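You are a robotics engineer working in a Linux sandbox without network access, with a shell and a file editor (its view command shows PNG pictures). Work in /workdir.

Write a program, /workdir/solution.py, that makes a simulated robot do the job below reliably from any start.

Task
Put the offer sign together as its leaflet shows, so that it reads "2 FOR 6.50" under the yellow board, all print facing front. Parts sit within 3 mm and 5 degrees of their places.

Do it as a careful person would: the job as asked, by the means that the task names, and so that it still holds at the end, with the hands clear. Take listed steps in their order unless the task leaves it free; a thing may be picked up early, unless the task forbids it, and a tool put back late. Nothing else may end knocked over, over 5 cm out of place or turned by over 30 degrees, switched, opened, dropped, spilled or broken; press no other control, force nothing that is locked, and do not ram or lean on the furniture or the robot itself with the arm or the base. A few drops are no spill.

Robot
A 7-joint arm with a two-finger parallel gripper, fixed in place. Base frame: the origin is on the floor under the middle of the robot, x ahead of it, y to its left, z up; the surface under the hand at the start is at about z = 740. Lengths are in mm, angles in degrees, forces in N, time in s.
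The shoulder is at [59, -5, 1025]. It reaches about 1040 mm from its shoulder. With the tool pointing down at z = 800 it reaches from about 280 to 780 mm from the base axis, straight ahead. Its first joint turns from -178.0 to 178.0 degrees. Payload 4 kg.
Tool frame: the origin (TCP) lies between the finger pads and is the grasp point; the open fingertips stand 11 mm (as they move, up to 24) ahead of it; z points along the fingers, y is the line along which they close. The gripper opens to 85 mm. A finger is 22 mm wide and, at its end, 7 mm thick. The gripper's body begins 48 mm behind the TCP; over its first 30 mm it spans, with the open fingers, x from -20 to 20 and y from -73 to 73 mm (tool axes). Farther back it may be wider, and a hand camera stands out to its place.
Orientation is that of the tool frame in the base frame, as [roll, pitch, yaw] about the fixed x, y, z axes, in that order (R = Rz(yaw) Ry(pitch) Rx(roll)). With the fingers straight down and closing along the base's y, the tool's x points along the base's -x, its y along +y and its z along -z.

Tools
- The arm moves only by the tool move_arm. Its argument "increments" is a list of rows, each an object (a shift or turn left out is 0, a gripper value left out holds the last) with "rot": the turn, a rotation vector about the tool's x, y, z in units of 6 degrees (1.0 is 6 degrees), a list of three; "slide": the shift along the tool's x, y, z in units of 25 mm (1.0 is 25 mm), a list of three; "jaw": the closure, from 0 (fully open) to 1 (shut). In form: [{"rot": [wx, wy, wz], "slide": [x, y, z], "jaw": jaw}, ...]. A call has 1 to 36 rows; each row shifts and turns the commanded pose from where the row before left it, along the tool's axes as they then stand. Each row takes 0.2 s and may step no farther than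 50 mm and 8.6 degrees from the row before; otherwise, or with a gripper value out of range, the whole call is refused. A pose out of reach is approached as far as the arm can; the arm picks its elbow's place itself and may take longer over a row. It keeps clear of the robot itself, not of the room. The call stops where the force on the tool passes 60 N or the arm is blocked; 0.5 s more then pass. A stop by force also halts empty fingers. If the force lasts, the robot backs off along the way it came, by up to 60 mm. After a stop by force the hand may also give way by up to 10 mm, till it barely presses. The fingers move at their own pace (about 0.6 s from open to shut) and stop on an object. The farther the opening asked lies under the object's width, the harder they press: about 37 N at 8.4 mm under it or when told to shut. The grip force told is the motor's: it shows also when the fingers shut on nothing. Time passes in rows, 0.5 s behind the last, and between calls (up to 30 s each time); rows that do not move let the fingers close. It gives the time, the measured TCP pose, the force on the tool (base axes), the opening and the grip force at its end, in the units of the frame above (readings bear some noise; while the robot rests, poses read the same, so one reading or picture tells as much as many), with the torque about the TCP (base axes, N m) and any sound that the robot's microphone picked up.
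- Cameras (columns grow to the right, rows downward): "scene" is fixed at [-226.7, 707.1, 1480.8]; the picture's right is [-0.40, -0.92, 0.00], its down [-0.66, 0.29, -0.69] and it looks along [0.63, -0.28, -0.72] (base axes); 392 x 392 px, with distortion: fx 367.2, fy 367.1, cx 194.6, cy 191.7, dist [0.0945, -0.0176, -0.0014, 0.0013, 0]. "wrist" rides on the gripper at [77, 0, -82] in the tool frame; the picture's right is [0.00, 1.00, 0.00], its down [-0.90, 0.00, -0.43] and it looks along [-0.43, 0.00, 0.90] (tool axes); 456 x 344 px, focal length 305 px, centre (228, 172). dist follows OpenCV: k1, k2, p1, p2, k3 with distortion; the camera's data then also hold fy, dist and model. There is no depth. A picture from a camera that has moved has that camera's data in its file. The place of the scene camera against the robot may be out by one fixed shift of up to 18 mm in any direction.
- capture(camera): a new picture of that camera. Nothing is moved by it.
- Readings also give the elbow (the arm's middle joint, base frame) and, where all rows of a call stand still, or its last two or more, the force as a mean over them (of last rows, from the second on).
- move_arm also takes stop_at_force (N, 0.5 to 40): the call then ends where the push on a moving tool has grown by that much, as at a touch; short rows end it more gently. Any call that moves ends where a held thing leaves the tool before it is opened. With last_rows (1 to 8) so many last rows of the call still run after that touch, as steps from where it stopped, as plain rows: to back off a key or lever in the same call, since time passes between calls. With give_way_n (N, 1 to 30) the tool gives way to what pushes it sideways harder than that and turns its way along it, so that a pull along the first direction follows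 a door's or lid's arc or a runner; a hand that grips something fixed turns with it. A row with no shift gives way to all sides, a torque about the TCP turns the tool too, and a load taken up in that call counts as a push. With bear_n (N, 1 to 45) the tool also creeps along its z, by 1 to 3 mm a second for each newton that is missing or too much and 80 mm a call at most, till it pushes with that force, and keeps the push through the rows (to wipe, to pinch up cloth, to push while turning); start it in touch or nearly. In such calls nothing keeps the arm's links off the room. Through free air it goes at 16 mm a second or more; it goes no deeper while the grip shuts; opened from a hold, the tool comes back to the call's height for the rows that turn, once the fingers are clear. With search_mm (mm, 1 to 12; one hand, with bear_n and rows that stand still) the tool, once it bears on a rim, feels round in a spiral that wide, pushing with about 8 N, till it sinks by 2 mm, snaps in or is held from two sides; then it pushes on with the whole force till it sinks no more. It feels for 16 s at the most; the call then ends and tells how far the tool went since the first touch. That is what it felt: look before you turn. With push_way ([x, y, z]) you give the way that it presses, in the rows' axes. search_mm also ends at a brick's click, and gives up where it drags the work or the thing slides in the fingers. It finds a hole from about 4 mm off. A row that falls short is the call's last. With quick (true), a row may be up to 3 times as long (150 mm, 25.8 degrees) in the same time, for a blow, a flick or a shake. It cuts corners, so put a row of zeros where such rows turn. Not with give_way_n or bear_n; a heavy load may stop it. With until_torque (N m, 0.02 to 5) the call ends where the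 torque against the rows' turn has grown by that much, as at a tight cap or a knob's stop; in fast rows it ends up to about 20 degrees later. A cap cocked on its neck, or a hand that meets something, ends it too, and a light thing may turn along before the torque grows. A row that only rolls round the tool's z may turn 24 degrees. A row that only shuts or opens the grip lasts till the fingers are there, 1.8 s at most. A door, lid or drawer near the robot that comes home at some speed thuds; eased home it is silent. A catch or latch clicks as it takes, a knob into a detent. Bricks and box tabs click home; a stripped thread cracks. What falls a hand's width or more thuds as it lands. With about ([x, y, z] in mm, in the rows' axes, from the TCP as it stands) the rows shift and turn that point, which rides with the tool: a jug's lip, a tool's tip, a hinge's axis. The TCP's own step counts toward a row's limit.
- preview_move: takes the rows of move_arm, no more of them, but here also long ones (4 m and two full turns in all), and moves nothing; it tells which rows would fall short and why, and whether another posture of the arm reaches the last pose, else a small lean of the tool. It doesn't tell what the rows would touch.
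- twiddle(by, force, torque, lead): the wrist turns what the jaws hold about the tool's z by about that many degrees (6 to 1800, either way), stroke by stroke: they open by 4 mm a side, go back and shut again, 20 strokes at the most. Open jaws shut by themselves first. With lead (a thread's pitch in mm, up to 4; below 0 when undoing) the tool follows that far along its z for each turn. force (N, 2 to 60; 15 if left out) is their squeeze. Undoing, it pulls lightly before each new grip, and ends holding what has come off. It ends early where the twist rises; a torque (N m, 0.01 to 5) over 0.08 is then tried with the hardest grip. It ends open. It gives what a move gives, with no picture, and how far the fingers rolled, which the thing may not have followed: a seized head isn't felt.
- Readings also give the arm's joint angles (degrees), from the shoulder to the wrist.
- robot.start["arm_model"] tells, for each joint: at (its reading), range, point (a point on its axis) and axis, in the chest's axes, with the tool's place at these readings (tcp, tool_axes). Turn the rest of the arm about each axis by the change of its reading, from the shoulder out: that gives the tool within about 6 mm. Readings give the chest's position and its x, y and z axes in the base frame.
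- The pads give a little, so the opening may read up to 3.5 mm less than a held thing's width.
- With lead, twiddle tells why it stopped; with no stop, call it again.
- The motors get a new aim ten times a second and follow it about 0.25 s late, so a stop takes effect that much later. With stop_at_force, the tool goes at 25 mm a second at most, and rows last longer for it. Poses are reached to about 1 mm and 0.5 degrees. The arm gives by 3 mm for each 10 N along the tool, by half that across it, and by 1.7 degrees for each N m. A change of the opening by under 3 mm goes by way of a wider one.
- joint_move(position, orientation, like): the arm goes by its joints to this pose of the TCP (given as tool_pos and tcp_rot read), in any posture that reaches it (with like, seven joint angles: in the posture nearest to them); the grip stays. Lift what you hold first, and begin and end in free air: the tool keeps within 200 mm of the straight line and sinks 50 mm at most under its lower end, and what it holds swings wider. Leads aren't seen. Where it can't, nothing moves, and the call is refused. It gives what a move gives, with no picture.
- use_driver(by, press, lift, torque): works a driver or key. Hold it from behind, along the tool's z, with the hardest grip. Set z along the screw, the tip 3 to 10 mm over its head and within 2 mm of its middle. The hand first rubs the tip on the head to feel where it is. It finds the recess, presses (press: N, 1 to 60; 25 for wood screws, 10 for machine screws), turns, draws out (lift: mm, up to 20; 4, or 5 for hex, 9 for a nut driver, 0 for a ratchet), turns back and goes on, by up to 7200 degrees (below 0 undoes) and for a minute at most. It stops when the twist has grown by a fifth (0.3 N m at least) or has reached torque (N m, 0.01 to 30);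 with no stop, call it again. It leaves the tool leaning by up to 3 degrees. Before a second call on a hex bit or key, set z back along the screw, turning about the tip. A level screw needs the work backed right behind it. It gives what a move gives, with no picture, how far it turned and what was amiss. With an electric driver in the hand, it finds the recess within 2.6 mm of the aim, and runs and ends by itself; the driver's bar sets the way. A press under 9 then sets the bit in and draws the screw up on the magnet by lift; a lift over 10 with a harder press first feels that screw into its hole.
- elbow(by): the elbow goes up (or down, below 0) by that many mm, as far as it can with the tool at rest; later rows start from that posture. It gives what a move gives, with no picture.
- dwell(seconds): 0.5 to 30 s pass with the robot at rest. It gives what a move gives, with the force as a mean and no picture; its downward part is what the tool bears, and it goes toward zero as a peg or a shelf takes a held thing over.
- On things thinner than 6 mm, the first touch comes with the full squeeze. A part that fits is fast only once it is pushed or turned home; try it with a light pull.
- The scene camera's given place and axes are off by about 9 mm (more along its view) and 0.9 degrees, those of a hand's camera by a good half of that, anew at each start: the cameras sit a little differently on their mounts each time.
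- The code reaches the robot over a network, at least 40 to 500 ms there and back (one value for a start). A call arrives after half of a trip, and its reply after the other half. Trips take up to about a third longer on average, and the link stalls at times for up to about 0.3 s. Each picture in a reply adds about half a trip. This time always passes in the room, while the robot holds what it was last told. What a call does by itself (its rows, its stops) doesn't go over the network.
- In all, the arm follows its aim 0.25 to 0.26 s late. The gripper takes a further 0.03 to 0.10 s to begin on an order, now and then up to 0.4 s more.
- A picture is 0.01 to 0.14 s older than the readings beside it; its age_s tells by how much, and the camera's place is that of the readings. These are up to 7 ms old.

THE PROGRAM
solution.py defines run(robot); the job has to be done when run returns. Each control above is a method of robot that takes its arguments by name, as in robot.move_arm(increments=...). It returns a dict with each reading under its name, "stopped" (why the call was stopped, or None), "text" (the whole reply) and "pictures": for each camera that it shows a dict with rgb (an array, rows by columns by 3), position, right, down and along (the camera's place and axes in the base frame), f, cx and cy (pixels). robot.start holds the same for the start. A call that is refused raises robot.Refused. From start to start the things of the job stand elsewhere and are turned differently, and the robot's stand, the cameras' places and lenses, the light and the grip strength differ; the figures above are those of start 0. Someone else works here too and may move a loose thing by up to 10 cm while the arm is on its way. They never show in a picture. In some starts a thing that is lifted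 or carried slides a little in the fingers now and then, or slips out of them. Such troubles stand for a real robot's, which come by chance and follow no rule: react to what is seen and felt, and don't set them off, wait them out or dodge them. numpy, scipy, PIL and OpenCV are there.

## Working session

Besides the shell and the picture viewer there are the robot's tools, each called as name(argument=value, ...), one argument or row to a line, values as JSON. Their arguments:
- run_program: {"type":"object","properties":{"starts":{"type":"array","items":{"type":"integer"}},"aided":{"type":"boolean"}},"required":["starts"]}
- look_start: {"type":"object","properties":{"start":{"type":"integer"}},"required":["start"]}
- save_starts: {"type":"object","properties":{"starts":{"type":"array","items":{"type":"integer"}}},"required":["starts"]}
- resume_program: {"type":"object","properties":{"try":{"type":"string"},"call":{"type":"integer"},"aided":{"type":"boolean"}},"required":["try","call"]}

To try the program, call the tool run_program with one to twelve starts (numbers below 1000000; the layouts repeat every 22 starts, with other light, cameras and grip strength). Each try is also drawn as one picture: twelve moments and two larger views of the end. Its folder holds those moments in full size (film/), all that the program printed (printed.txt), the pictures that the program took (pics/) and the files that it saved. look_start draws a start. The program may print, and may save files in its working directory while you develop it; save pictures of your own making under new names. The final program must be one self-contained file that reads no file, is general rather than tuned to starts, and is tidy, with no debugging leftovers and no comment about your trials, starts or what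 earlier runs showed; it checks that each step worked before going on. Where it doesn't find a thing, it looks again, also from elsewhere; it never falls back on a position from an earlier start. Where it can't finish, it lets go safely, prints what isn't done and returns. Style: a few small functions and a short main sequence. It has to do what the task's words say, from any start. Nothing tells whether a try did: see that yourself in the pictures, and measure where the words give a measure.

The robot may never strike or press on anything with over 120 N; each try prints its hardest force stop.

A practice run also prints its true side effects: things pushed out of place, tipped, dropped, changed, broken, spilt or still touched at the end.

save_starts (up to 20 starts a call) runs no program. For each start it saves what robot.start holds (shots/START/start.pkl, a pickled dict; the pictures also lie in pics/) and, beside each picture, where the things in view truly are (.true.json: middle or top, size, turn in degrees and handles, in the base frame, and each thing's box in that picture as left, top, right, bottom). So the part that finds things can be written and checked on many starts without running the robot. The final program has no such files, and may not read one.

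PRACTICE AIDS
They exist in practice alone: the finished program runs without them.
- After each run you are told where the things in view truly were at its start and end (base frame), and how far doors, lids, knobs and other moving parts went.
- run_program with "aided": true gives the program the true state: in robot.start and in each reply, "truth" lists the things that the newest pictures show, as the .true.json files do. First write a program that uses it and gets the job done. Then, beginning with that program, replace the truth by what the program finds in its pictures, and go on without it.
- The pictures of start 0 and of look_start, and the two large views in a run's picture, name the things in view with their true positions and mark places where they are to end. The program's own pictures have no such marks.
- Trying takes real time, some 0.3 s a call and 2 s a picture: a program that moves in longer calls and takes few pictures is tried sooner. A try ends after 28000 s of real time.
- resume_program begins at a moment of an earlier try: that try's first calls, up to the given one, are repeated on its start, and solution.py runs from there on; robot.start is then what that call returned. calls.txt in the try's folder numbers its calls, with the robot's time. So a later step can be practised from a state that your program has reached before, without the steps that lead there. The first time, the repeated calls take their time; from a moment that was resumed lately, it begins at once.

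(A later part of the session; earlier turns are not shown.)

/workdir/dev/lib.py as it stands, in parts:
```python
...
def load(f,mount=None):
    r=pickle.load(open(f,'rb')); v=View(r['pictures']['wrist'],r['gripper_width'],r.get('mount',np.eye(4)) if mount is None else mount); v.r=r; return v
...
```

run_program(
  starts=[220,221,222,223,224,225,226,227,228,229,230,231],
)

```text
start 220: the program ran to its end; ended at 916 s after 382 calls; force stops 0; side effects: none; picture: runs/021_start220/film.png
truly, at the start (base frame, mm): sign foot middle [332.0, 477.0, 771.0], turned -47.0 degrees; figure two block middle [219.0, 327.0, 765.0], turned -30.0 degrees; word block middle [214.0, 633.0, 765.0], turned 27.0 degrees; figure six block middle [576.0, 226.0, 765.0], turned -29.0 degrees; figure five block middle [445.0, 593.0, 765.0], turned 152.0 degrees; figure zero block middle [317.0, 328.0, 765.0], turned -178.0 degrees; end piece middle [99.0, 563.0, 765.0], turned -49.0 degrees; grooved post middle [556.0, 491.0, 798.0], turned -136.0 degrees; grooved post middle [592.0, 454.0, 798.0], turned -136.0 degrees; offer board middle [432.0, 512.0, 785.0], turned -44.0 degrees; figure eight block middle [158.0, 430.0, 765.0], turned -50.0 degrees
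truly, at the end (base frame, mm): sign foot middle [332.0, 477.0, 771.0], turned -47.0 degrees; figure two block middle [272.0, 541.0, 777.0], turned -47.0 degrees; word block middle [303.0, 508.0, 777.0], turned -47.0 degrees; figure six block middle [338.0, 470.0, 777.0], turned -47.0 degrees; figure five block middle [364.0, 441.0, 777.0], turned -47.0 degrees; figure zero block middle [387.0, 416.0, 777.0], turned -47.0 degrees; end piece middle [408.0, 394.0, 777.0], turned -47.0 degrees; grooved post middle [556.0, 491.0, 798.0], turned -136.0 degrees; grooved post middle [592.0, 454.0, 798.0], turned -136.0 degrees; offer board middle [432.0, 512.0, 785.0], turned -44.0 degrees; figure eight block middle [158.0, 430.0, 765.0], turned -50.0 degrees; card holder middle [432.0, 511.0, 751.0], turned -44.0 degrees; sign leaflet middle [530.0, 745.0, 873.0], turned -48.0 degrees
truly, parts that move: brown mailer left inner wall turns from 90 (shut) to 0 (open) degrees: 0 at the start, 0 to 0 on the way, 0 at the end; brown mailer left wall top turns from 90 (shut) to 0 (open) degrees: 0 at the start, 0 to 0 on the way, 0 at the end; brown mailer left back ear turns from 90 (shut) to 0 (open) degrees: 0 at the start, 0 to 0 on the way, 0 at the end; brown mailer left outer wall turns from 90 (shut) to 0 (open) degrees: -0 at the start, -0 to -0 on the way, -0 at the end
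Not seen in place: end piece, left post, right post, board, 3, 8.. Reason: the arm cannot get clear of the table.

start 221: the program ran to its end; ended at 438 s after 209 calls; force stops 0; side effects: none; picture: runs/021_start221/film.png
truly, at the start (base frame, mm): sign foot middle [279.0, 497.0, 771.0], turned -30.0 degrees; figure two block middle [456.0, 389.0, 765.0], turned 61.0 degrees; word block middle [248.0, 285.0, 765.0], turned 150.0 degrees; figure six block middle [604.0, 385.0, 765.0], turned 32.0 degrees; figure five block middle [219.0, 404.0, 765.0], turned -42.0 degrees; figure zero block middle [45.0, 484.0, 765.0], turned 92.0 degrees; end piece middle [37.0, 679.0, 765.0], turned -172.0 degrees; grooved post middle [497.0, 466.0, 798.0], turned -137.0 degrees; grooved post middle [532.0, 428.0, 798.0], turned -137.0 degrees; offer board middle [374.0, 630.0, 785.0], turned -41.0 degrees; figure eight block middle [122.0, 465.0, 765.0], turned -50.0 degrees
truly, at the end (base frame, mm): sign foot middle [279.0, 497.0, 771.0], turned -30.0 degrees; figure two block middle [456.0, 389.0, 765.0], turned 61.0 degrees; word block middle [248.0, 285.0, 765.0], turned 150.0 degrees; figure six block middle [604.0, 385.0, 765.0], turned 32.0 degrees; figure five block middle [219.0, 404.0, 765.0], turned -42.0 degrees; figure zero block middle [45.0, 484.0, 765.0], turned 92.0 degrees; end piece middle [37.0, 679.0, 765.0], turned -172.0 degrees; grooved post middle [497.0, 466.0, 798.0], turned -137.0 degrees; grooved post middle [532.0, 428.0, 798.0], turned -137.0 degrees; offer board middle [374.0, 630.0, 785.0], turned -41.0 degrees; card holder middle [374.0, 629.0, 751.0], turned -41.0 degrees; figure eight block middle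 [122.0, 465.0, 765.0], turned -50.0 degrees
truly, parts that move: brown mailer left inner wall turns from 90 (shut) to 0 (open) degrees: 0 at the start, 0 to 0 on the way, 0 at the end; brown mailer left wall top turns from 90 (shut) to 0 (open) degrees: 0 at the start, 0 to 0 on the way, 0 at the end; brown mailer left back ear turns from 90 (shut) to 0 (open) degrees: 0 at the start, 0 to 0 on the way, 0 at the end; brown mailer left outer wall turns from 90 (shut) to 0 (open) degrees: -0 at the start, -0 to -0 on the way, -0 at the end
Not seen in place: 2, FOR, 6., 5, 0, end piece, left post, right post, board. Reason: it found no way there; nothing moved.

start 222: the program ran to its end; ended at 1016 s after 350 calls; force stops 0; side effects: none; picture: runs/021_start222/film.png
truly, at the start (base frame, mm): sign foot middle [249.0, 487.0, 771.0], turned 119.0 degrees; figure two block middle [386.0, 269.0, 765.0], turned 19.0 degrees; word block middle [134.0, 645.0, 765.0], turned 171.0 degrees; figure six block middle [578.0, 360.0, 765.0], turned 79.0 degrees; figure five block middle [78.0, 585.0, 765.0], turned 94.0 degrees; figure zero block middle [-15.0, 565.0, 765.0], turned 130.0 degrees; end piece middle [153.0, 720.0, 765.0], turned -10.0 degrees; grooved post middle [478.0, 454.0, 798.0], turned -150.0 degrees; grooved post middle [504.0, 409.0, 798.0], turned -150.0 degrees; offer board middle [348.0, 610.0, 785.0], turned -39.0 degrees; figure three block middle [447.0, 316.0, 765.0], turned -40.0 degrees; post holder middle [491.0, 431.0, 755.0], turned -60.0 degrees; index tab carton middle [636.0, 240.0, 749.0], turned 49.0 degrees; pen carton middle [523.0, 134.0, 749.0], turned 44.0 degrees; sign leaflet middle [511.0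, 680.0, 873.0], turned -46.0 degrees; card holder middle [348.0, 610.0, 751.0], turned -39.0 degrees
truly, at the end (base frame, mm): sign foot middle [249.0, 487.0, 771.0], turned 119.0 degrees; figure two block middle [292.0, 410.0, 777.0], turned 119.0 degrees; word block middle [270.0, 451.0, 777.0], turned 119.0 degrees; figure six block middle [244.0, 496.0, 777.0], turned 119.0 degrees; figure five block middle [225.0, 530.0, 777.0], turned 119.0 degrees; figure zero block middle [209.0, 561.0, 777.0], turned 119.0 degrees; end piece middle [194.0, 588.0, 777.0], turned 119.0 degrees; grooved post middle [307.0, 383.0, 824.0], turned 119.0 degrees; grooved post middle [191.0, 592.0, 824.0], turned -61.0 degrees; offer board middle [250.0, 487.0, 853.0], turned 119.0 degrees; sign leaflet middle [511.0, 680.0, 873.0], turned -46.0 degrees; card holder middle [348.0, 610.0, 751.0], turned -39.0 degrees; post holder middle [491.0, 430.0, 755.0], turned -60.0 degrees; figure eight block middle [122.0, 465.0, 765.0], turned -50.0 degrees
truly, parts that move: brown mailer left inner wall turns from 90 (shut) to 0 (open) degrees: 0 at the start, 0 to 0 on the way, 0 at the end; brown mailer left wall top turns from 90 (shut) to 0 (open) degrees: 0 at the start, 0 to 0 on the way, 0 at the end; brown mailer left back ear turns from 90 (shut) to 0 (open) degrees: 0 at the start, 0 to 0 on the way, 0 at the end; brown mailer left outer wall turns from 90 (shut) to 0 (open) degrees: -0 at the start, -0 to -0 on the way, -0 at the end; brown mailer left lid wing turns from 90 (shut) to 0 (open) degrees: 0 at the start, 0 to 0 on the way, 0 at the end

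start 223: the program ran to its end; ended at 843 s after 281 calls; force stops 0; side effects: none; picture: runs/021_start223/film.png
truly, at the start (base frame, mm): sign foot middle [425.0, 430.0, 771.0], turned -47.0 degrees; figure two block middle [192.0, 613.0, 765.0], turned -27.0 degrees; word block middle [275.0, 682.0, 765.0], turned -108.0 degrees; figure six block middle [463.0, 262.0, 765.0], turned -119.0 degrees; figure five block middle [276.0, 552.0, 765.0], turned -135.0 degrees; figure zero block middle [202.0, 534.0, 765.0], turned 67.0 degrees; end piece middle [393.0, 654.0, 765.0], turned -136.0 degrees; grooved post middle [649.0, 400.0, 798.0], turned -133.0 degrees; grooved post middle [687.0, 364.0, 798.0], turned -133.0 degrees; offer board middle [491.0, 530.0, 785.0], turned -66.0 degrees; figure eight block middle [264.0, 465.0, 765.0], turned -50.0 degrees; card holder middle [490.0, 530.0, 751.0], turned -66.0 degrees; figure three block middle [589.0, 316.0, 765.0], turned -40.0 degrees
truly, at the end (base frame, mm): sign foot middle [425.0, 430.0, 771.0], turned -47.0 degrees; figure two block middle [192.0, 613.0, 765.0], turned -27.0 degrees; word block middle [275.0, 682.0, 765.0], turned -108.0 degrees; figure six block middle [463.0, 262.0, 765.0], turned -119.0 degrees; figure five block middle [276.0, 552.0, 765.0], turned -135.0 degrees; figure zero block middle [202.0, 534.0, 765.0], turned 67.0 degrees; end piece middle [393.0, 654.0, 765.0], turned -136.0 degrees; grooved post middle [649.0, 400.0, 798.0], turned -133.0 degrees; grooved post middle [687.0, 364.0, 798.0], turned -133.0 degrees; offer board middle [491.0, 530.0, 785.0], turned -66.0 degrees; card holder middle [490.0, 530.0, 751.0], turned -66.0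 degrees; figure three block middle [589.0, 316.0, 765.0], turned -40.0 degrees; post holder middle [668.0, 382.0, 755.0], turned -43.0 degrees; figure eight block middle [264.0, 465.0, 765.0], turned -50.0 degrees; sign leaflet middle [744.0, 618.0, 873.0], turned -44.0 degrees
truly, parts that move: brown mailer left inner wall turns from 90 (shut) to 0 (open) degrees: 0 at the start, 0 to 0 on the way, 0 at the end; brown mailer left wall top turns from 90 (shut) to 0 (open) degrees: 0 at the start, 0 to 0 on the way, 0 at the end; brown mailer left outer wall turns from 90 (shut) to 0 (open) degrees: -0 at the start, -0 to -0 on the way, -0 at the end; brown mailer left front ear turns from 90 (shut) to 0 (open) degrees: -0 at the start, -0 to -0 on the way, -0 at the end; brown mailer front wall turns from 90 (shut) to 0 (open) degrees: 0 at the start, 0 to 0 on the way, 0 at the end
Not seen in place: 2, FOR, 6., 5, 0, end piece, left post, right post, board, 3, 8.. Reason: the arm cannot get clear of the table.

start 224: the program ran to its end; ended at 881 s after 360 calls; force stops 0; side effects: none; picture: runs/021_start224/film.png
truly, at the start (base frame, mm): sign foot middle [310.0, 491.0, 771.0], turned -59.0 degrees; figure two block middle [252.0, 347.0, 765.0], turned -96.0 degrees; word block middle [209.0, 424.0, 765.0], turned -125.0 degrees; figure six block middle [625.0, 497.0, 765.0], turned -46.0 degrees; figure five block middle [132.0, 615.0, 765.0], turned 126.0 degrees; figure zero block middle [197.0, 806.0, 765.0], turned 159.0 degrees; end piece middle [178.0, 704.0, 765.0], turned 109.0 degrees; grooved post middle [533.0, 401.0, 798.0], turned -104.0 degrees; grooved post middle [583.0, 389.0, 798.0], turned -104.0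 degrees; offer board middle [404.0, 600.0, 785.0], turned -54.0 degrees; figure eight block middle [158.0, 500.0, 765.0], turned -50.0 degrees
truly, at the end (base frame, mm): sign foot middle [310.0, 491.0, 771.0], turned -59.0 degrees; figure two block middle [264.0, 566.0, 777.0], turned -59.0 degrees; word block middle [288.0, 527.0, 777.0], turned -58.0 degrees; figure six block middle [314.0, 483.0, 777.0], turned -58.0 degrees; figure five block middle [335.0, 450.0, 777.0], turned -59.0 degrees; figure zero block middle [353.0, 421.0, 777.0], turned -59.0 degrees; end piece middle [369.0, 394.0, 777.0], turned -59.0 degrees; grooved post middle [248.0, 592.0, 824.0], turned -58.0 degrees; grooved post middle [371.0, 390.0, 824.0], turned 121.0 degrees; offer board middle [310.0, 490.0, 853.0], turned -59.0 degrees; card holder middle [405.0, 601.0, 751.0], turned -54.0 degrees; figure eight block middle [158.0, 500.0, 765.0], turned -50.0 degrees; figure three block middle [483.0, 352.0, 765.0], turned -40.0 degrees
truly, parts that move: brown mailer left inner wall turns from 90 (shut) to 0 (open) degrees: 0 at the start, 0 to 0 on the way, 0 at the end; brown mailer left wall top turns from 90 (shut) to 0 (open) degrees: 0 at the start, 0 to 0 on the way, 0 at the end; brown mailer left outer wall turns from 90 (shut) to 0 (open) degrees: -0 at the start, -0 to -0 on the way, -0 at the end; brown mailer left back ear turns from 90 (shut) to 0 (open) degrees: 0 at the start, 0 to 0 on the way, 0 at the end

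start 225: the program ran to its end; ended at 400 s after 189 calls; force stops 0; side effects: none; picture: runs/021_start225/film.png
truly, at the start (base frame, mm): sign foot middle [234.0, 532.0, 771.0], turned -29.0 degrees; figure two block middle [402.0, 420.0, 765.0], turned -77.0 degrees; word block middle [518.0, 294.0, 765.0], turned -131.0 degrees; figure six block middle [479.0, 204.0, 765.0], turned 119.0 degrees; figure five block middle [246.0, 355.0, 765.0], turned 58.0 degrees; figure zero block middle [239.0, 727.0, 765.0], turned -150.0 degrees; end piece middle [180.0, 433.0, 765.0], turned -81.0 degrees; grooved post middle [496.0, 458.0, 798.0], turned -117.0 degrees; grooved post middle [543.0, 435.0, 798.0], turned -117.0 degrees; offer board middle [375.0, 572.0, 785.0], turned -41.0 degrees; figure eight block middle [122.0, 465.0, 765.0], turned -50.0 degrees
truly, at the end (base frame, mm): sign foot middle [234.0, 532.0, 771.0], turned -29.0 degrees; figure two block middle [402.0, 420.0, 765.0], turned -77.0 degrees; word block middle [518.0, 294.0, 765.0], turned -131.0 degrees; figure six block middle [479.0, 204.0, 765.0], turned 119.0 degrees; figure five block middle [246.0, 355.0, 765.0], turned 58.0 degrees; figure zero block middle [239.0, 727.0, 765.0], turned -150.0 degrees; end piece middle [180.0, 433.0, 765.0], turned -81.0 degrees; grooved post middle [496.0, 458.0, 798.0], turned -117.0 degrees; grooved post middle [543.0, 435.0, 798.0], turned -117.0 degrees; offer board middle [375.0, 572.0, 785.0], turned -41.0 degrees; card holder middle [375.0, 572.0, 751.0], turned -41.0 degrees; figure eight block middle [122.0, 465.0, 765.0], turned -50.0 degrees; sign leaflet middle [482.0, 764.0, 873.0], turned -33.0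 degrees
truly, parts that move: brown mailer left inner wall turns from 90 (shut) to 0 (open) degrees: 0 at the start, 0 to 0 on the way, 0 at the end; brown mailer left lid wing turns from 90 (shut) to 0 (open) degrees: 0 at the start, 0 to 0 on the way, 0 at the end; brown mailer left wall top turns from 90 (shut) to 0 (open) degrees: 0 at the start, 0 to 0 on the way, 0 at the end; brown mailer left back ear turns from 90 (shut) to 0 (open) degrees: 0 at the start, 0 to 0 on the way, 0 at the end; brown mailer left outer wall turns from 90 (shut) to 0 (open) degrees: -0 at the start, -0 to -0 on the way, -0 at the end
Not seen in place: 2, FOR, 6., 5, 0, end piece, left post, right post, board. Reason: it found no way there; nothing moved.

start 226: the program ran to its end; ended at 999 s after 400 calls; force stops 0; side effects: none; picture: runs/021_start226/film.png
truly, at the start (base frame, mm): sign foot middle [309.0, 444.0, 771.0], turned 140.0 degrees; figure two block middle [374.0, 194.0, 765.0], turned 136.0 degrees; word block middle [299.0, 262.0, 765.0], turned 174.0 degrees; figure six block middle [501.0, 399.0, 765.0], turned 117.0 degrees; figure five block middle [169.0, 568.0, 765.0], turned -79.0 degrees; figure zero block middle [239.0, 788.0, 765.0], turned 67.0 degrees; end piece middle [216.0, 696.0, 765.0], turned 70.0 degrees; grooved post middle [583.0, 375.0, 798.0], turned -167.0 degrees; grooved post middle [595.0, 325.0, 798.0], turned -167.0 degrees; offer board middle [436.0, 579.0, 785.0], turned -30.0 degrees; figure eight block middle [157.0, 430.0, 765.0], turned -50.0 degrees
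truly, at the end (base frame, mm): sign foot middle [309.0, 444.0, 771.0], turned 140.0 degrees; figure two block middle [376.0, 386.0, 777.0], turned 140.0 degrees; word block middle [341.0, 416.0, 777.0], turned 140.0 degrees; figure six block middle [302.0, 449.0, 777.0], turned 140.0 degrees; figure five block middle [272.0, 475.0, 777.0], turned 139.0 degrees; figure zero block middle [246.0, 498.0, 777.0], turned 139.0 degrees; end piece middle [222.0, 518.0, 777.0], turned 140.0 degrees; grooved post middle [399.0, 367.0, 824.0], turned 140.0 degrees; grooved post middle [219.0, 521.0, 824.0], turned -40.0 degrees; offer board middle [309.0, 443.0, 853.0], turned 139.0 degrees; figure eight block middle [157.0, 430.0, 765.0], turned -50.0 degrees; card holder middle [435.0, 578.0, 751.0], turned -30.0 degrees; sign leaflet middle [531.0, 736.0, 873.0], turned -41.0 degrees
truly, parts that move: brown mailer left inner wall turns from 90 (shut) to 0 (open) degrees: 0 at the start, 0 to 0 on the way, 0 at the end; brown mailer left wall top turns from 90 (shut) to 0 (open) degrees: 0 at the start, 0 to 0 on the way, 0 at the end; brown mailer left back ear turns from 90 (shut) to 0 (open) degrees: 0 at the start, 0 to 0 on the way, 0 at the end

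start 227: the program ran to its end; ended at 615 s after 261 calls; force stops 0; side effects: none; picture: runs/021_start227/film.png
truly, at the start (base frame, mm): sign foot middle [337.0, 470.0, 771.0], turned -45.0 degrees; figure two block middle [343.0, 342.0, 765.0], turned 41.0 degrees; word block middle [79.0, 645.0, 765.0], turned 110.0 degrees; figure six block middle [634.0, 288.0, 765.0], turned 111.0 degrees; figure five block middle [222.0, 476.0, 765.0], turned 136.0 degrees; figure zero block middle [310.0, 701.0, 765.0], turned 85.0 degrees; end piece middle [117.0, 534.0, 765.0], turned -130.0 degrees; grooved post middle [554.0, 503.0, 798.0], turned -143.0 degrees; grooved post middle [585.0, 462.0, 798.0], turned -143.0 degrees; offer board middle [374.0, 553.0, 785.0], turned -44.0 degrees; figure eight block middle [158.0, 430.0, 765.0], turned -50.0 degrees; arm sleeve pack middle [-403.0, 729.0, 981.0], turned 39.0 degrees; arm sleeve pack middle [-516.0, 616.0, 981.0], turned 44.0 degrees
truly, at the end (base frame, mm): sign foot middle [337.0, 470.0, 771.0], turned -45.0 degrees; figure two block middle [343.0, 342.0, 765.0], turned 41.0 degrees; word block middle [79.0, 645.0, 765.0], turned 110.0 degrees; figure six block middle [634.0, 288.0, 765.0], turned 111.0 degrees; figure five block middle [222.0, 476.0, 765.0], turned 136.0 degrees; figure zero block middle [310.0, 701.0, 765.0], turned 85.0 degrees; end piece middle [117.0, 534.0, 765.0], turned -130.0 degrees; grooved post middle [554.0, 503.0, 798.0], turned -143.0 degrees; grooved post middle [585.0, 462.0, 798.0], turned -143.0 degrees; offer board middle [374.0, 553.0, 785.0], turned -44.0 degrees; card holder middle [374.0, 552.0, 751.0], turned -44.0 degrees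; figure eight block middle [158.0, 430.0, 765.0], turned -50.0 degrees
truly, parts that move: brown mailer left inner wall turns from 90 (shut) to 0 (open) degrees: 0 at the start, 0 to 0 on the way, 0 at the end; brown mailer left wall top turns from 90 (shut) to 0 (open) degrees: 0 at the start, 0 to 0 on the way, 0 at the end; brown mailer left back ear turns from 90 (shut) to 0 (open) degrees: 0 at the start, 0 to 0 on the way, 0 at the end; brown mailer left outer wall turns from 90 (shut) to 0 (open) degrees: -0 at the start, -0 to -0 on the way, -0 at the end
Not seen in place: 2, FOR, 6., 5, 0, end piece, left post, right post, board. Reason: it found no way there; nothing moved.

start 228: the program ran to its end; ended at 1710 s after 590 calls; force stops 0; side effects: none; picture: runs/021_start228/film.png
truly, at the start (base frame, mm): sign foot middle [329.0, 315.0, 771.0], turned 140.0 degrees; figure two block middle [523.0, 87.0, 765.0], turned -165.0 degrees; word block middle [195.0, 530.0, 765.0], turned -166.0 degrees; figure six block middle [205.0, 262.0, 765.0], turned 161.0 degrees; figure five block middle [368.0, 609.0, 765.0], turned -134.0 degrees; figure zero block middle [125.0, 476.0, 765.0], turned 34.0 degrees; end piece middle [397.0, 372.0, 765.0], turned -82.0 degrees; grooved post middle [563.0, 270.0, 798.0], turned -166.0 degrees; grooved post middle [575.0, 219.0, 798.0], turned -166.0 degrees; offer board middle [407.0, 478.0, 785.0], turned -45.0 degrees; figure three block middle [482.0, 210.0, 765.0], turned -40.0 degrees; figure eight block middle [157.0, 359.0, 765.0], turned -50.0 degrees; card holder middle [407.0, 477.0, 751.0], turned -45.0 degrees; post holder middle [569.0, 244.0, 755.0], turned -76.0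 degrees; pen carton middle [559.0, 28.0, 749.0], turned 44.0 degrees; sign leaflet middle [586.0, 633.0, 873.0], turned -49.0 degrees
truly, at the end (base frame, mm): sign foot middle [266.0, 343.0, 771.0], turned 139.0 degrees; figure two block middle [333.0, 286.0, 777.0], turned 139.0 degrees; word block middle [297.0, 317.0, 777.0], turned 140.0 degrees; figure six block middle [259.0, 350.0, 777.0], turned 140.0 degrees; figure five block middle [229.0, 375.0, 777.0], turned 139.0 degrees; figure zero block middle [203.0, 397.0, 777.0], turned 140.0 degrees; end piece middle [180.0, 417.0, 777.0], turned 140.0 degrees; grooved post middle [176.0, 420.0, 824.0], turned -41.0 degrees; grooved post middle [356.0, 266.0, 824.0], turned 139.0 degrees; offer board middle [267.0, 342.0, 853.0], turned 139.0 degrees; sign leaflet middle [586.0, 633.0, 873.0], turned -49.0 degrees; card holder middle [407.0, 478.0, 751.0], turned -45.0 degrees; post holder middle [569.0, 243.0, 755.0], turned -76.0 degrees; figure three block middle [482.0, 210.0, 765.0], turned -40.0 degrees
truly, parts that move: brown mailer left wall top turns from 90 (shut) to 0 (open) degrees: 0 at the start, 0 to 0 on the way, 0 at the end; brown mailer left outer wall turns from 90 (shut) to 0 (open) degrees: -0 at the start, -0 to -0 on the way, -0 at the end; brown mailer left inner wall turns from 90 (shut) to 0 (open) degrees: 0 at the start, 0 to 0 on the way, 0 at the end; brown mailer left front ear turns from 90 (shut) to 0 (open) degrees: -0 at the start, -0 to -0 on the way, -0 at the end; brown mailer left back ear turns from 90 (shut) to 0 (open) degrees: 0 at the start, 0 to 0 on the way, 0 at the end; brown mailer front wall turns from 90 (shut) to 0 (open) degrees: 0 at the start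, 0 to 0 on the way, 0 at the end

start 229: the program ran to its end; ended at 964 s after 375 calls; force stops 0; side effects: none; picture: runs/021_start229/film.png
truly, at the start (base frame, mm): sign foot middle [394.0, 401.0, 771.0], turned -44.0 degrees; figure two block middle [363.0, 270.0, 765.0], turned 57.0 degrees; word block middle [489.0, 122.0, 765.0], turned 94.0 degrees; figure six block middle [667.0, 292.0, 765.0], turned -143.0 degrees; figure five block middle [108.0, 606.0, 765.0], turned 114.0 degrees; figure zero block middle [475.0, 540.0, 765.0], turned -42.0 degrees; end piece middle [259.0, 414.0, 765.0], turned -112.0 degrees; grooved post middle [607.0, 419.0, 798.0], turned -130.0 degrees; grooved post middle [647.0, 385.0, 798.0], turned -130.0 degrees; offer board middle [416.0, 511.0, 785.0], turned -41.0 degrees; figure three block middle [518.0, 245.0, 765.0], turned -40.0 degrees; figure eight block middle [193.0, 394.0, 765.0], turned -50.0 degrees; card holder middle [415.0, 510.0, 751.0], turned -41.0 degrees; post holder middle [627.0, 402.0, 755.0], turned -40.0 degrees
truly, at the end (base frame, mm): sign foot middle [394.0, 402.0, 771.0], turned -44.0 degrees; figure two block middle [330.0, 463.0, 777.0], turned -44.0 degrees; word block middle [363.0, 431.0, 777.0], turned -44.0 degrees; figure six block middle [400.0, 396.0, 777.0], turned -44.0 degrees; figure five block middle [429.0, 368.0, 777.0], turned -44.0 degrees; figure zero block middle [454.0, 345.0, 777.0], turned -43.0 degrees; end piece middle [477.0, 323.0, 777.0], turned -43.0 degrees; grooved post middle [308.0, 484.0, 824.0], turned -44.0 degrees; grooved post middle [480.0, 320.0, 824.0], turned 137.0 degrees; offer board middle [394.0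, 401.0, 853.0], turned -43.0 degrees; post holder middle [627.0, 402.0, 755.0], turned -40.0 degrees; figure three block middle [518.0, 245.0, 765.0], turned -40.0 degrees; sign leaflet middle [662.0, 622.0, 873.0], turned -45.0 degrees; card holder middle [416.0, 511.0, 751.0], turned -42.0 degrees
truly, parts that move: brown mailer left front ear turns from 90 (shut) to 0 (open) degrees: -0 at the start, -0 to -0 on the way, -0 at the end; brown mailer left wall top turns from 90 (shut) to 0 (open) degrees: 0 at the start, 0 to 0 on the way, 0 at the end; brown mailer left outer wall turns from 90 (shut) to 0 (open) degrees: -0 at the start, -0 to -0 on the way, -0 at the end; brown mailer left inner wall turns from 90 (shut) to 0 (open) degrees: 0 at the start, 0 to 0 on the way, 0 at the end; brown mailer front wall turns from 90 (shut) to 0 (open) degrees: 0 at the start, 0 to 0 on the way, 0 at the end; brown mailer left lid wing turns from 90 (shut) to 0 (open) degrees: 0 at the start, 0 to 0 on the way, 0 at the end

start 230: the program ran to its end; ended at 997 s after 402 calls; force stops 0; side effects: none; picture: runs/021_start230/film.png
truly, at the start (base frame, mm): sign foot middle [286.0, 481.0, 771.0], turned -43.0 degrees; figure two block middle [371.0, 244.0, 765.0], turned 164.0 degrees; word block middle [153.0, 662.0, 765.0], turned -130.0 degrees; figure six block middle [489.0, 232.0, 765.0], turned 79.0 degrees; figure five block middle [156.0, 396.0, 765.0], turned -39.0 degrees; figure zero block middle [281.0, 659.0, 765.0], turned -156.0 degrees; end piece middle [249.0, 777.0, 765.0], turned -176.0 degrees; grooved post middle [532.0, 515.0, 798.0], turned -153.0 degrees; grooved post middle [556.0, 469.0, 798.0], turned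 -153.0 degrees; offer board middle [376.0, 524.0, 785.0], turned -40.0 degrees; pen carton middle [523.0, 134.0, 749.0], turned 44.0 degrees; figure three block middle [447.0, 316.0, 765.0], turned -40.0 degrees; brown mailer left inner wall middle [618.0, 82.0, 741.0], turned to 0.0 degrees (shut 90.0, open 0.0); index tab carton middle [636.0, 240.0, 749.0], turned 49.0 degrees; brown mailer left wall top middle [642.0, 59.0, 741.0], turned to 0.0 degrees (shut 90.0, open 0.0); brown mailer left front ear middle [614.0, -31.0, 741.0], turned to -0.0 degrees (shut 90.0, open 0.0)
truly, at the end (base frame, mm): sign foot middle [286.0, 481.0, 771.0], turned -43.0 degrees; figure two block middle [221.0, 541.0, 777.0], turned -43.0 degrees; word block middle [255.0, 510.0, 777.0], turned -43.0 degrees; figure six block middle [292.0, 475.0, 777.0], turned -43.0 degrees; figure five block middle [321.0, 448.0, 777.0], turned -43.0 degrees; figure zero block middle [346.0, 425.0, 777.0], turned -43.0 degrees; end piece middle [368.0, 404.0, 782.0], turned -43.0 degrees; grooved post middle [532.0, 515.0, 798.0], turned -153.0 degrees; grooved post middle [556.0, 469.0, 798.0], turned -153.0 degrees; offer board middle [376.0, 524.0, 785.0], turned -40.0 degrees; figure three block middle [447.0, 316.0, 765.0], turned -40.0 degrees; post holder middle [544.0, 492.0, 755.0], turned -63.0 degrees; card holder middle [375.0, 523.0, 751.0], turned -40.0 degrees; index tab carton middle [636.0, 240.0, 749.0], turned 49.0 degrees
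truly, parts that move: brown mailer left inner wall turns from 90 (shut) to 0 (open) degrees: 0 at the start, 0 to 0 on the way, 0 at the end; brown mailer left wall top turns from 90 (shut) to 0 (open) degrees: 0 at the start, 0 to 0 on the way, 0 at the end; brown mailer left front ear turns from 90 (shut) to 0 (open) degrees: -0 at the start, -0 to -0 on the way, -0 at the end; brown mailer front wall turns from 90 (shut) to 0 (open) degrees: 0 at the start, 0 to 0 on the way, 0 at the end; brown mailer left outer wall turns from 90 (shut) to 0 (open) degrees: -0 at the start, -0 to -0 on the way, -0 at the end; brown mailer left back ear turns from 90 (shut) to 0 (open) degrees: 0 at the start, 0 to 0 on the way, 0 at the end; brown mailer right front ear turns from 90 (shut) to 0 (open) degrees: -0 at the start, -0 to -0 on the way, -0 at the end; brown mailer right outer wall turns from 90 (shut) to 0 (open) degrees: -0 at the start, -0 to -0 on the way, -0 at the end
Not seen in place: end piece, left post, right post, board, 3, 8.. Reason: the arm cannot get clear of the table.

start 231: the program ran to its end; ended at 1021 s after 393 calls; force stops 0; side effects: none; picture: runs/021_start231/film.png
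truly, at the start (base frame, mm): sign foot middle [233.0, 514.0, 771.0], turned -35.0 degrees; figure two block middle [232.0, 637.0, 765.0], turned 138.0 degrees; word block middle [137.0, 420.0, 765.0], turned -132.0 degrees; figure six block middle [254.0, 335.0, 765.0], turned -113.0 degrees; figure five block middle [162.0, 719.0, 765.0], turned -21.0 degrees; figure zero block middle [90.0, 667.0, 765.0], turned 154.0 degrees; end piece middle [38.0, 629.0, 765.0], turned 156.0 degrees; grooved post middle [464.0, 481.0, 798.0], turned -104.0 degrees; grooved post middle [514.0, 468.0, 798.0], turned -104.0 degrees; offer board middle [311.0, 665.0, 785.0], turned -45.0 degrees; figure eight block middle [87.0, 500.0, 765.0], turned -50.0 degrees; card holder middle [310.0, 664.0, 751.0], turned -45.0 degrees
truly, at the end (base frame, mm): sign foot middle [233.0, 514.0, 771.0], turned -35.0 degrees; figure two block middle [161.0, 565.0, 777.0], turned -35.0 degrees; word block middle [199.0, 539.0, 777.0], turned -35.0 degrees; figure six block middle [240.0, 510.0, 777.0], turned -35.0 degrees; figure five block middle [272.0, 487.0, 777.0], turned -35.0 degrees; figure zero block middle [300.0, 467.0, 777.0], turned -35.0 degrees; end piece middle [325.0, 449.0, 777.0], turned -35.0 degrees; grooved post middle [464.0, 481.0, 798.0], turned -104.0 degrees; grooved post middle [514.0, 468.0, 798.0], turned -104.0 degrees; offer board middle [311.0, 665.0, 785.0], turned -45.0 degrees; post holder middle [489.0, 474.0, 755.0], turned -14.0 degrees; figure three block middle [412.0, 352.0, 765.0], turned -40.0 degrees
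truly, parts that move: brown mailer left outer wall turns from 90 (shut) to 0 (open) degrees: -0 at the start, -0 to -0 on the way, -0 at the end; brown mailer left back ear turns from 90 (shut) to 0 (open) degrees: 0 at the start, 0 to 0 on the way, 0 at the end; brown mailer left front ear turns from 90 (shut) to 0 (open) degrees: -0 at the start, -0 to -0 on the way, -0 at the end; brown mailer back wall turns from 90 (shut) to 0 (open) degrees: -0 at the start, -0 to -0 on the way, -0 at the end; brown mailer front wall turns from 90 (shut) to 0 (open) degrees: 0 at the start, 0 to 0 on the way, 0 at the end; brown mailer left wall top turns from 90 (shut) to 0 (open) degrees: 0 at the start, 0 to 0 on the way, 0 at the end; brown mailer left inner wall turns from 90 (shut) to 0 (open) degrees: 0 at the start, 0 to 0 on the way, 0 at the end; brown mailer left lid wing turns from 90 (shut) to 0 (open) degrees: 0 at the start, 0 to 0 on the way, 0 at the end
Not seen in place: end piece, left post, right post, board, 3, 8.. Reason: the arm cannot get clear of the table.
```

```bash
cd /workdir; for s in 221 225 223 220; do echo "== $s"; grep -m2 -B3 -A3 -E 'joint_move|TROUBLE|move False \{\}' runs/021_start$s/log.txt | cut -c1-190 | head -12; done; python3 - <<'EOF'
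import pickle,glob,re,collections
c=collections.Counter()
for f in glob.glob('/workdir/runs/021*/v*.pkl'):
    t=pickle.load(open(f,'rb'))
    for k in t:
        if 'body' in k or 'body' in str(t[k] if isinstance(t[k],str) else ''): c[re.sub(r'[-\d.]+','N',k+': '+str(t[k]))[:300]]+=1
for k,n in c.most_common(8): print(n,k)
EOF
```

```text
== 221
  [pic 4 call 11 t=21] q [69. 23. 18. 64. -7. 89.  6.]
  [pic 5 call 13 t=24] q [78. 24. 12. 63. -7. 70.  5.]
  [pic 6 call 15 t=27] q [88. 22.  9. 65. -3. 89.  3.]
  move False {} err [-9.2  8.   0.2] [ 0.2 -2.5  1. ] F [0.3, 1.0, -0.2] Tq [0.0, 0.03, -0.03] w 85.1 stopped in row 8: the arm was blocked (arm near the robot's body) call 16
TROUBLE the arm stopped on its way (stopped in row 8: the arm was blocked (arm near the robot's body); the commanded pose is now the measured one) call 16
  move True {'stop_at_force': 15} err [-0.2  1.  -0.2] [-0.   0.   0.1] F [0.5, 0.0, 0.0] Tq [0.02, 0.02, 0.02] w 85.1  call 17
  joint_move [97. 24.  6. 62. -4. 72.  3.] the arm was blocked (arm near the robot's body); the commanded pose is now the measured one
  EXTRA move_arm 19 {'the forearm leant on something, up to 6 N': ''}
== 225
  [pic 5 call 13 t=23] q [76. 24. 12. 63. -7. 70.  5.]
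  [pic 6 call 15 t=26] q [86. 23.  9. 64. -4. 89.  4.]
  [pic 7 call 17 t=29] q [95. 23.  4. 63. -2. 70.  2.]
  move False {} err [ 84.1 113.1 -17.9] [-2.6 17.9 10.4] F [-0.6, -0.4, 0.4] Tq [0.03, -0.01, -0.01] w 85.2 stopped in row 3: the arm was blocked (arm near the robot's body) call 18
TROUBLE the arm stopped on its way (stopped in row 3: the arm was blocked (arm near the robot's body); the commanded pose is now the measured one) call 18
  move True {'stop_at_force': 15} err [0.2 1.3 0.2] [-0.  -0.   0.1] F [0.1, 0.1, -0.4] Tq [0.0, -0.01, 0.0] w 85.2  call 19
  move True {'stop_at_force': 15} err [0.  0.1 0. ] [-0. -0.  0.] F [0.2, -0.6, 0.8] Tq [0.05, -0.02, 0.04] w 85.2  call 22
  [pic 8 call 24 t=42] q [ 33.  25.  24.  63. -13.  71.   9.]
== 223
    explain block34 0.82 [274.9 548.9 740. ] [  -0.    -0.  -135.5]
    read_block 5 0.82 [274.9 548.9 740. ] [  -0.    -0.  -135.5]
  elbow [  77.   51.   15.   63.  164.  -65. -127.] 
  move False {} err [-31.2 -40.5  -2.1] [  3.5  -2.9 -74.5] F [-0.2, -0.9, -0.6] Tq [-0.07, 0.0, 0.0] w 85.0  call 65
TROUBLE the arm stopped on its way (out of reach) call 65
  move False {'stop_at_force': 15} err [ -6.9  -1.1 259.5] [ 0.1 -0.1 -0.4] F [0.8, 0.2, 0.0] Tq [0.0, 0.0, -0.04] w 85.0  call 66
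TROUBLE the arm cannot get clear of the table call 66
  move True {'stop_at_force': 15} err [-0.2 -0.1  0.8] [-0.4 -0.2 -0. ] F [0.6, -0.2, 0.5] Tq [0.04, 0.01, 0.01] w 85.0  call 68
== 220
  [pic 6 call 15 t=25] q [81. 23.  0. 63. -0. 90.  1.]
  [pic 7 call 17 t=27] q [90. 23. -5. 64.  2. 69. -1.]
  [pic 8 call 19 t=30] q [ 94.  24. -18.  63.   7.  90.  -5.]
  move False {} err [-114.7  104.9  -23.1] [ -2.7 -19.9  11.8] F [-0.2, -0.2, 0.8] Tq [0.02, 0.02, -0.02] w 85.3 stopped in row 1: the arm was blocked (arm near the robot's body) call 20
TROUBLE the arm stopped on its way (stopped in row 1: the arm was blocked (arm near the robot's body); the commanded pose is now the measured one) call 20
  move True {'stop_at_force': 15} err [-0.6  0.3  0.2] [-0. -0.  0.] F [0.2, -0.1, -0.6] Tq [0.02, 0.01, -0.01] w 85.3  call 21
  move True {'stop_at_force': 15} err [-0.4  0.2  0.1] [-0.   0.1 -0. ] F [-1.2, -0.3, -0.6] Tq [0.0, 0.01, 0.04] w 85.3  call 24
  [pic 9 call 26 t=43] q [28. 24. 15. 63. -8. 70.  5.]
```

```bash
cd /workdir; grep -h 'leant' runs/*/log.txt | sort | uniq -c | head; grep -l leant runs/*/log.txt; ls runs/021_start221/film; python3 - <<'EOF'
import pickle,glob,numpy as np
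for f in sorted(glob.glob('/workdir/shots/*/start.pkl'))[:22]:
    s=pickle.load(open(f,'rb')); p=s['pictures']['scene']; e=np.array(p['position']); a=np.array(p['along']); m=e+a*(740-e[2])/a[2]
    print(f.split('/')[-2],e.round(),m.round(),np.degrees(np.arctan2(m[1],m[0]-60)).round(), s['chest position'])
EOF
```

```text
      1   EXTRA move_arm 19 {'the forearm leant on something, up to 6 N': ''}
      1   EXTRA move_arm 97 {'the forearm leant on something, up to 14 N': ''}
runs/021_start221/log.txt
00_0s.png
01_24s.png
02_48s.png
03_72s.png
04_89s.png
05_109s.png
06_167s.png
07_204s.png
08_240s.png
09_318s.png
10_376s.png
11_438s.png
0 [-227.  707. 1481.] [419. 424. 740.] 50.0 [-0.1, 0.0, 1024.9]
1 [ 726.  -86. 1392.] [145. 549. 740.] 81.0 [-0.2, 0.1, 1024.9]
10 [-610.  690. 1692.] [437. 399. 740.] 47.0 [-0.0, 0.1, 1024.8]
11 [ 381. -167. 1453.] [129. 680. 740.] 84.0 [0.0, -0.1, 1024.9]
12 [-165.  832. 1572.] [275. 491. 740.] 66.0 [0.1, -0.0, 1024.6]
13 [-404.  834. 1408.] [308. 457. 740.] 61.0 [0.0, -0.1, 1024.7]
14 [-619.  530. 1746.] [327. 542. 740.] 64.0 [-0.1, 0.1, 1024.8]
15 [-365.  734. 1424.] [309. 484. 740.] 63.0 [-0.0, -0.0, 1024.8]
16 [-449. -545. 1458.] [ 278. -481.  740.] -66.0 [-0.1, 0.0, 1024.8]
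17 [-505.  457. 1377.] [420. 513. 740.] 55.0 [0.1, 0.1, 1024.9]
18 [ 487.  -12. 1558.] [154. 587. 740.] 81.0 [-0.1, -0.1, 1024.6]
19 [ 500. -119. 1518.] [258. 532. 740.] 70.0 [-0.1, 0.1, 1024.7]
2 [-208.  546. 1566.] [320. 479. 740.] 62.0 [0.0, -0.0, 1024.9]
20 [-391.  539. 1453.] [395. 419. 740.] 51.0 [-0.1, -0.0, 1024.9]
21 [ 429. -119. 1472.] [143. 678. 740.] 83.0 [-0.0, -0.1, 1024.7]
3 [ 538.  -40. 1588.] [407. 586. 740.] 59.0 [-0.1, -0.1, 1024.7]
4 [ 610. -147. 1384.] [199. 684. 740.] 78.0 [0.1, 0.1, 1024.9]
5 [ 723. -103. 1409.] [205. 499. 740.] 74.0 [0.1, -0.1, 1024.9]
6 [ 547. -108. 1546.] [206. 524. 740.] 74.0 [-0.0, -0.0, 1024.7]
7 [-382.  524. 1410.] [426. 447. 740.] 51.0 [0.1, 0.0, 1024.8]
8 [ 587. -430. 1786.] [309. 418. 740.] 59.0 [0.1, 0.1, 1025.0]
9 [-318.  667. 1357.] [444. 302. 740.] 38.0 [0.2, 0.2, 1024.9]
```

View /workdir/runs/021_start221/film.png

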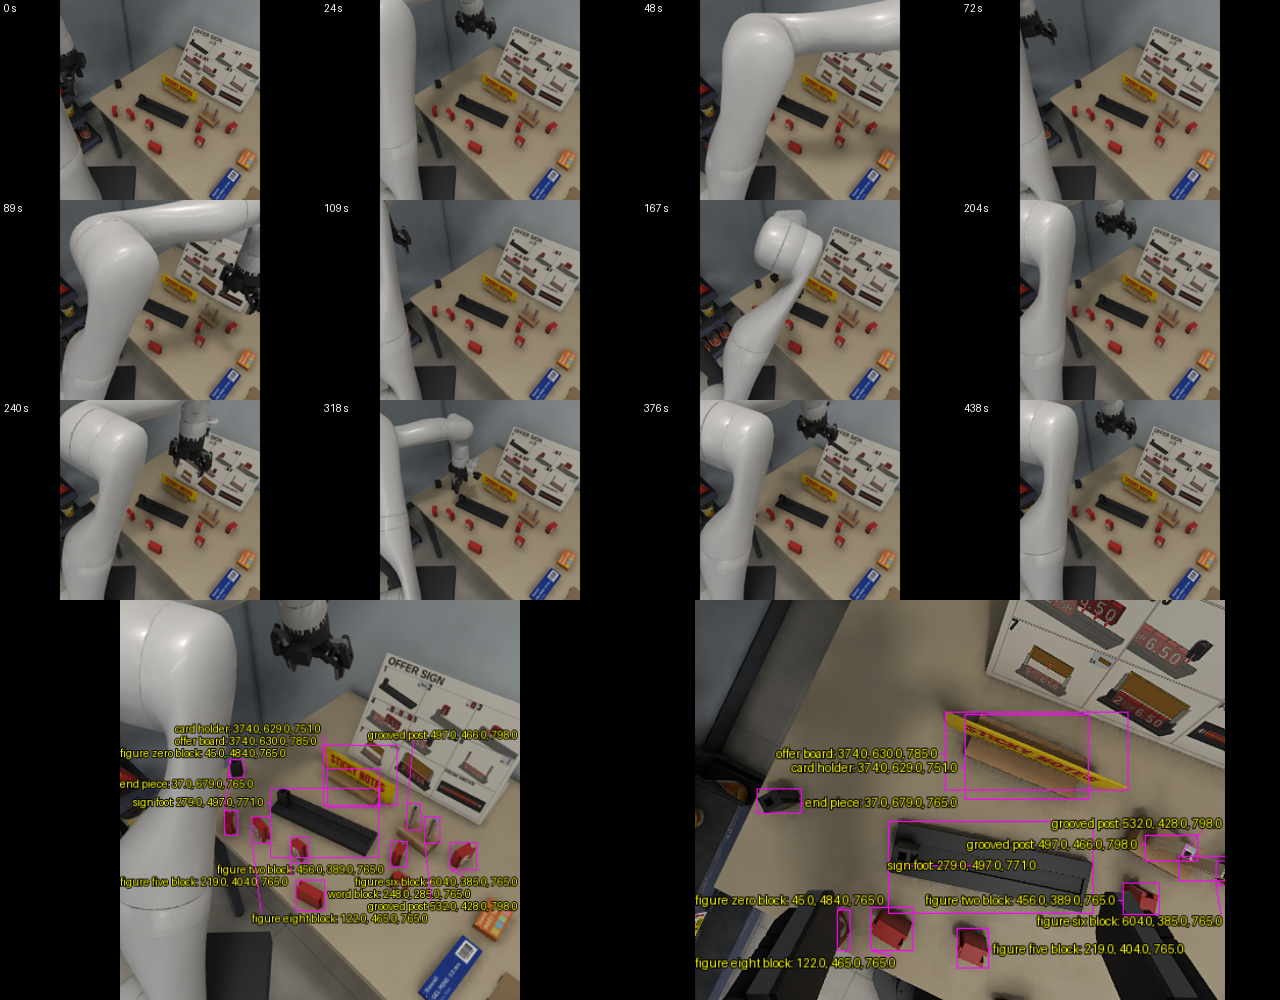

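```bash
cd /workdir; for s in 220 223 230 231 227; do echo "== $s"; grep -E 'joint_move|TROUBLE|DONE' runs/021_start$s/log.txt | sed 's/; the commanded pose is now the measured one//; s/the arm stopped on its way//' | cut -c1-120 | head -14; done; python3 - <<'EOF'
import json,glob,numpy as np,os
for s in range(22):
    A={}
    for f in glob.glob(f'/workdir/shots/{s}/pics/*.true.json'):
        J=json.load(open(f)); J=J if isinstance(J,list) else J.get('things',J)
        for t in J:
            n=t.get('name'); m=t.get('middle')
            if m and any(k in n for k in('block','foot','end piece','post','board')): A[n+str(m)]=(np.degrees(np.arctan2(m[1]+5,m[0]-59)),np.hypot(m[1]+5,m[0]-59))
    a=np.array(list(A.values())); print(s,a.min(0).round(),a.max(0).round(),[round(v[0]) for k,v in A.items() if 'foot' in k],end=' | ')
EOF
```

```text
== 220
TROUBLE  (stopped in row 1: the arm was blocked (arm near the robot's body)) call 20
DONE 2
DONE FOR
DONE 6.
DONE 5
DONE 0
TROUBLE  (out of reach) call 246
TROUBLE the arm cannot get clear of the table call 247
TROUBLE  (stopped in row 1: the arm was blocked (arm near the robot's body)) call 271
TROUBLE  (stopped in row 2: the arm was blocked (arm near the robot's body)) call 292
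TROUBLE  (out of reach) call 319
TROUBLE the arm cannot get clear of the table call 320
TROUBLE  (out of reach) call 349
TROUBLE the arm cannot get clear of the table call 350
== 223
TROUBLE  (out of reach) call 65
TROUBLE the arm cannot get clear of the table call 66
TROUBLE  (out of reach) call 94
  joint_move [93. 23.  2. 64. -2. 69.  2.] 
TROUBLE  (out of reach) call 108
TROUBLE the arm cannot get clear of the table call 109
TROUBLE  (out of reach) call 150
TROUBLE the arm cannot get clear of the table call 151
TROUBLE  (out of reach) call 192
TROUBLE the arm cannot get clear of the table call 193
TROUBLE  (out of reach) call 235
TROUBLE the arm cannot get clear of the table call 236
TROUBLE  (out of reach) call 278
TROUBLE the arm cannot get clear of the table call 279
== 230
DONE 2
DONE FOR
DONE 6.
DONE 5
DONE 0
TROUBLE  (out of reach) call 246
TROUBLE the arm cannot get clear of the table call 247
TROUBLE  (out of reach) call 277
TROUBLE the arm cannot get clear of the table call 278
TROUBLE  (out of reach) call 308
TROUBLE the arm cannot get clear of the table call 309
TROUBLE  (out of reach) call 338
TROUBLE the arm cannot get clear of the table call 339
TROUBLE  (out of reach) call 368
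== 231
DONE 2
DONE FOR
DONE 6.
DONE 5
DONE 0
TROUBLE  (out of reach) call 238
TROUBLE the arm cannot get clear of the table call 239
TROUBLE  (out of reach) call 268
TROUBLE the arm cannot get clear of the table call 269
TROUBLE  (out of reach) call 299
TROUBLE the arm cannot get clear of the table call 300
TROUBLE  (out of reach) call 329
TROUBLE the arm cannot get clear of the table call 330
TROUBLE  (out of reach) call 359
== 227
TROUBLE  (stopped in row 3: the arm was blocked (arm near the robot's body)) call 17
TROUBLE  (stopped in row 3: the arm was blocked (arm near the robot's body)) call 73
TROUBLE  (stopped in row 3: the arm was blocked (arm near the robot's body)) call 96
TROUBLE  (stopped in row 5: the arm was blocked (arm near the robot's body)) call 149
TROUBLE  (stopped in row 1: the arm was blocked (arm near the robot's body)) call 204
TROUBLE  (stopped in row 1: the arm was blocked (arm near the robot's body)) call 258
TROUBLE it found no way there; nothing moved call 260Traceback (most recent call last):
  File "<stdin>", line 9, in <module>
    return umr_minimum(a, axis, None, out, keepdims, initial, where)
ValueError: zero-size array to reduction operation minimum which has no identity
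```

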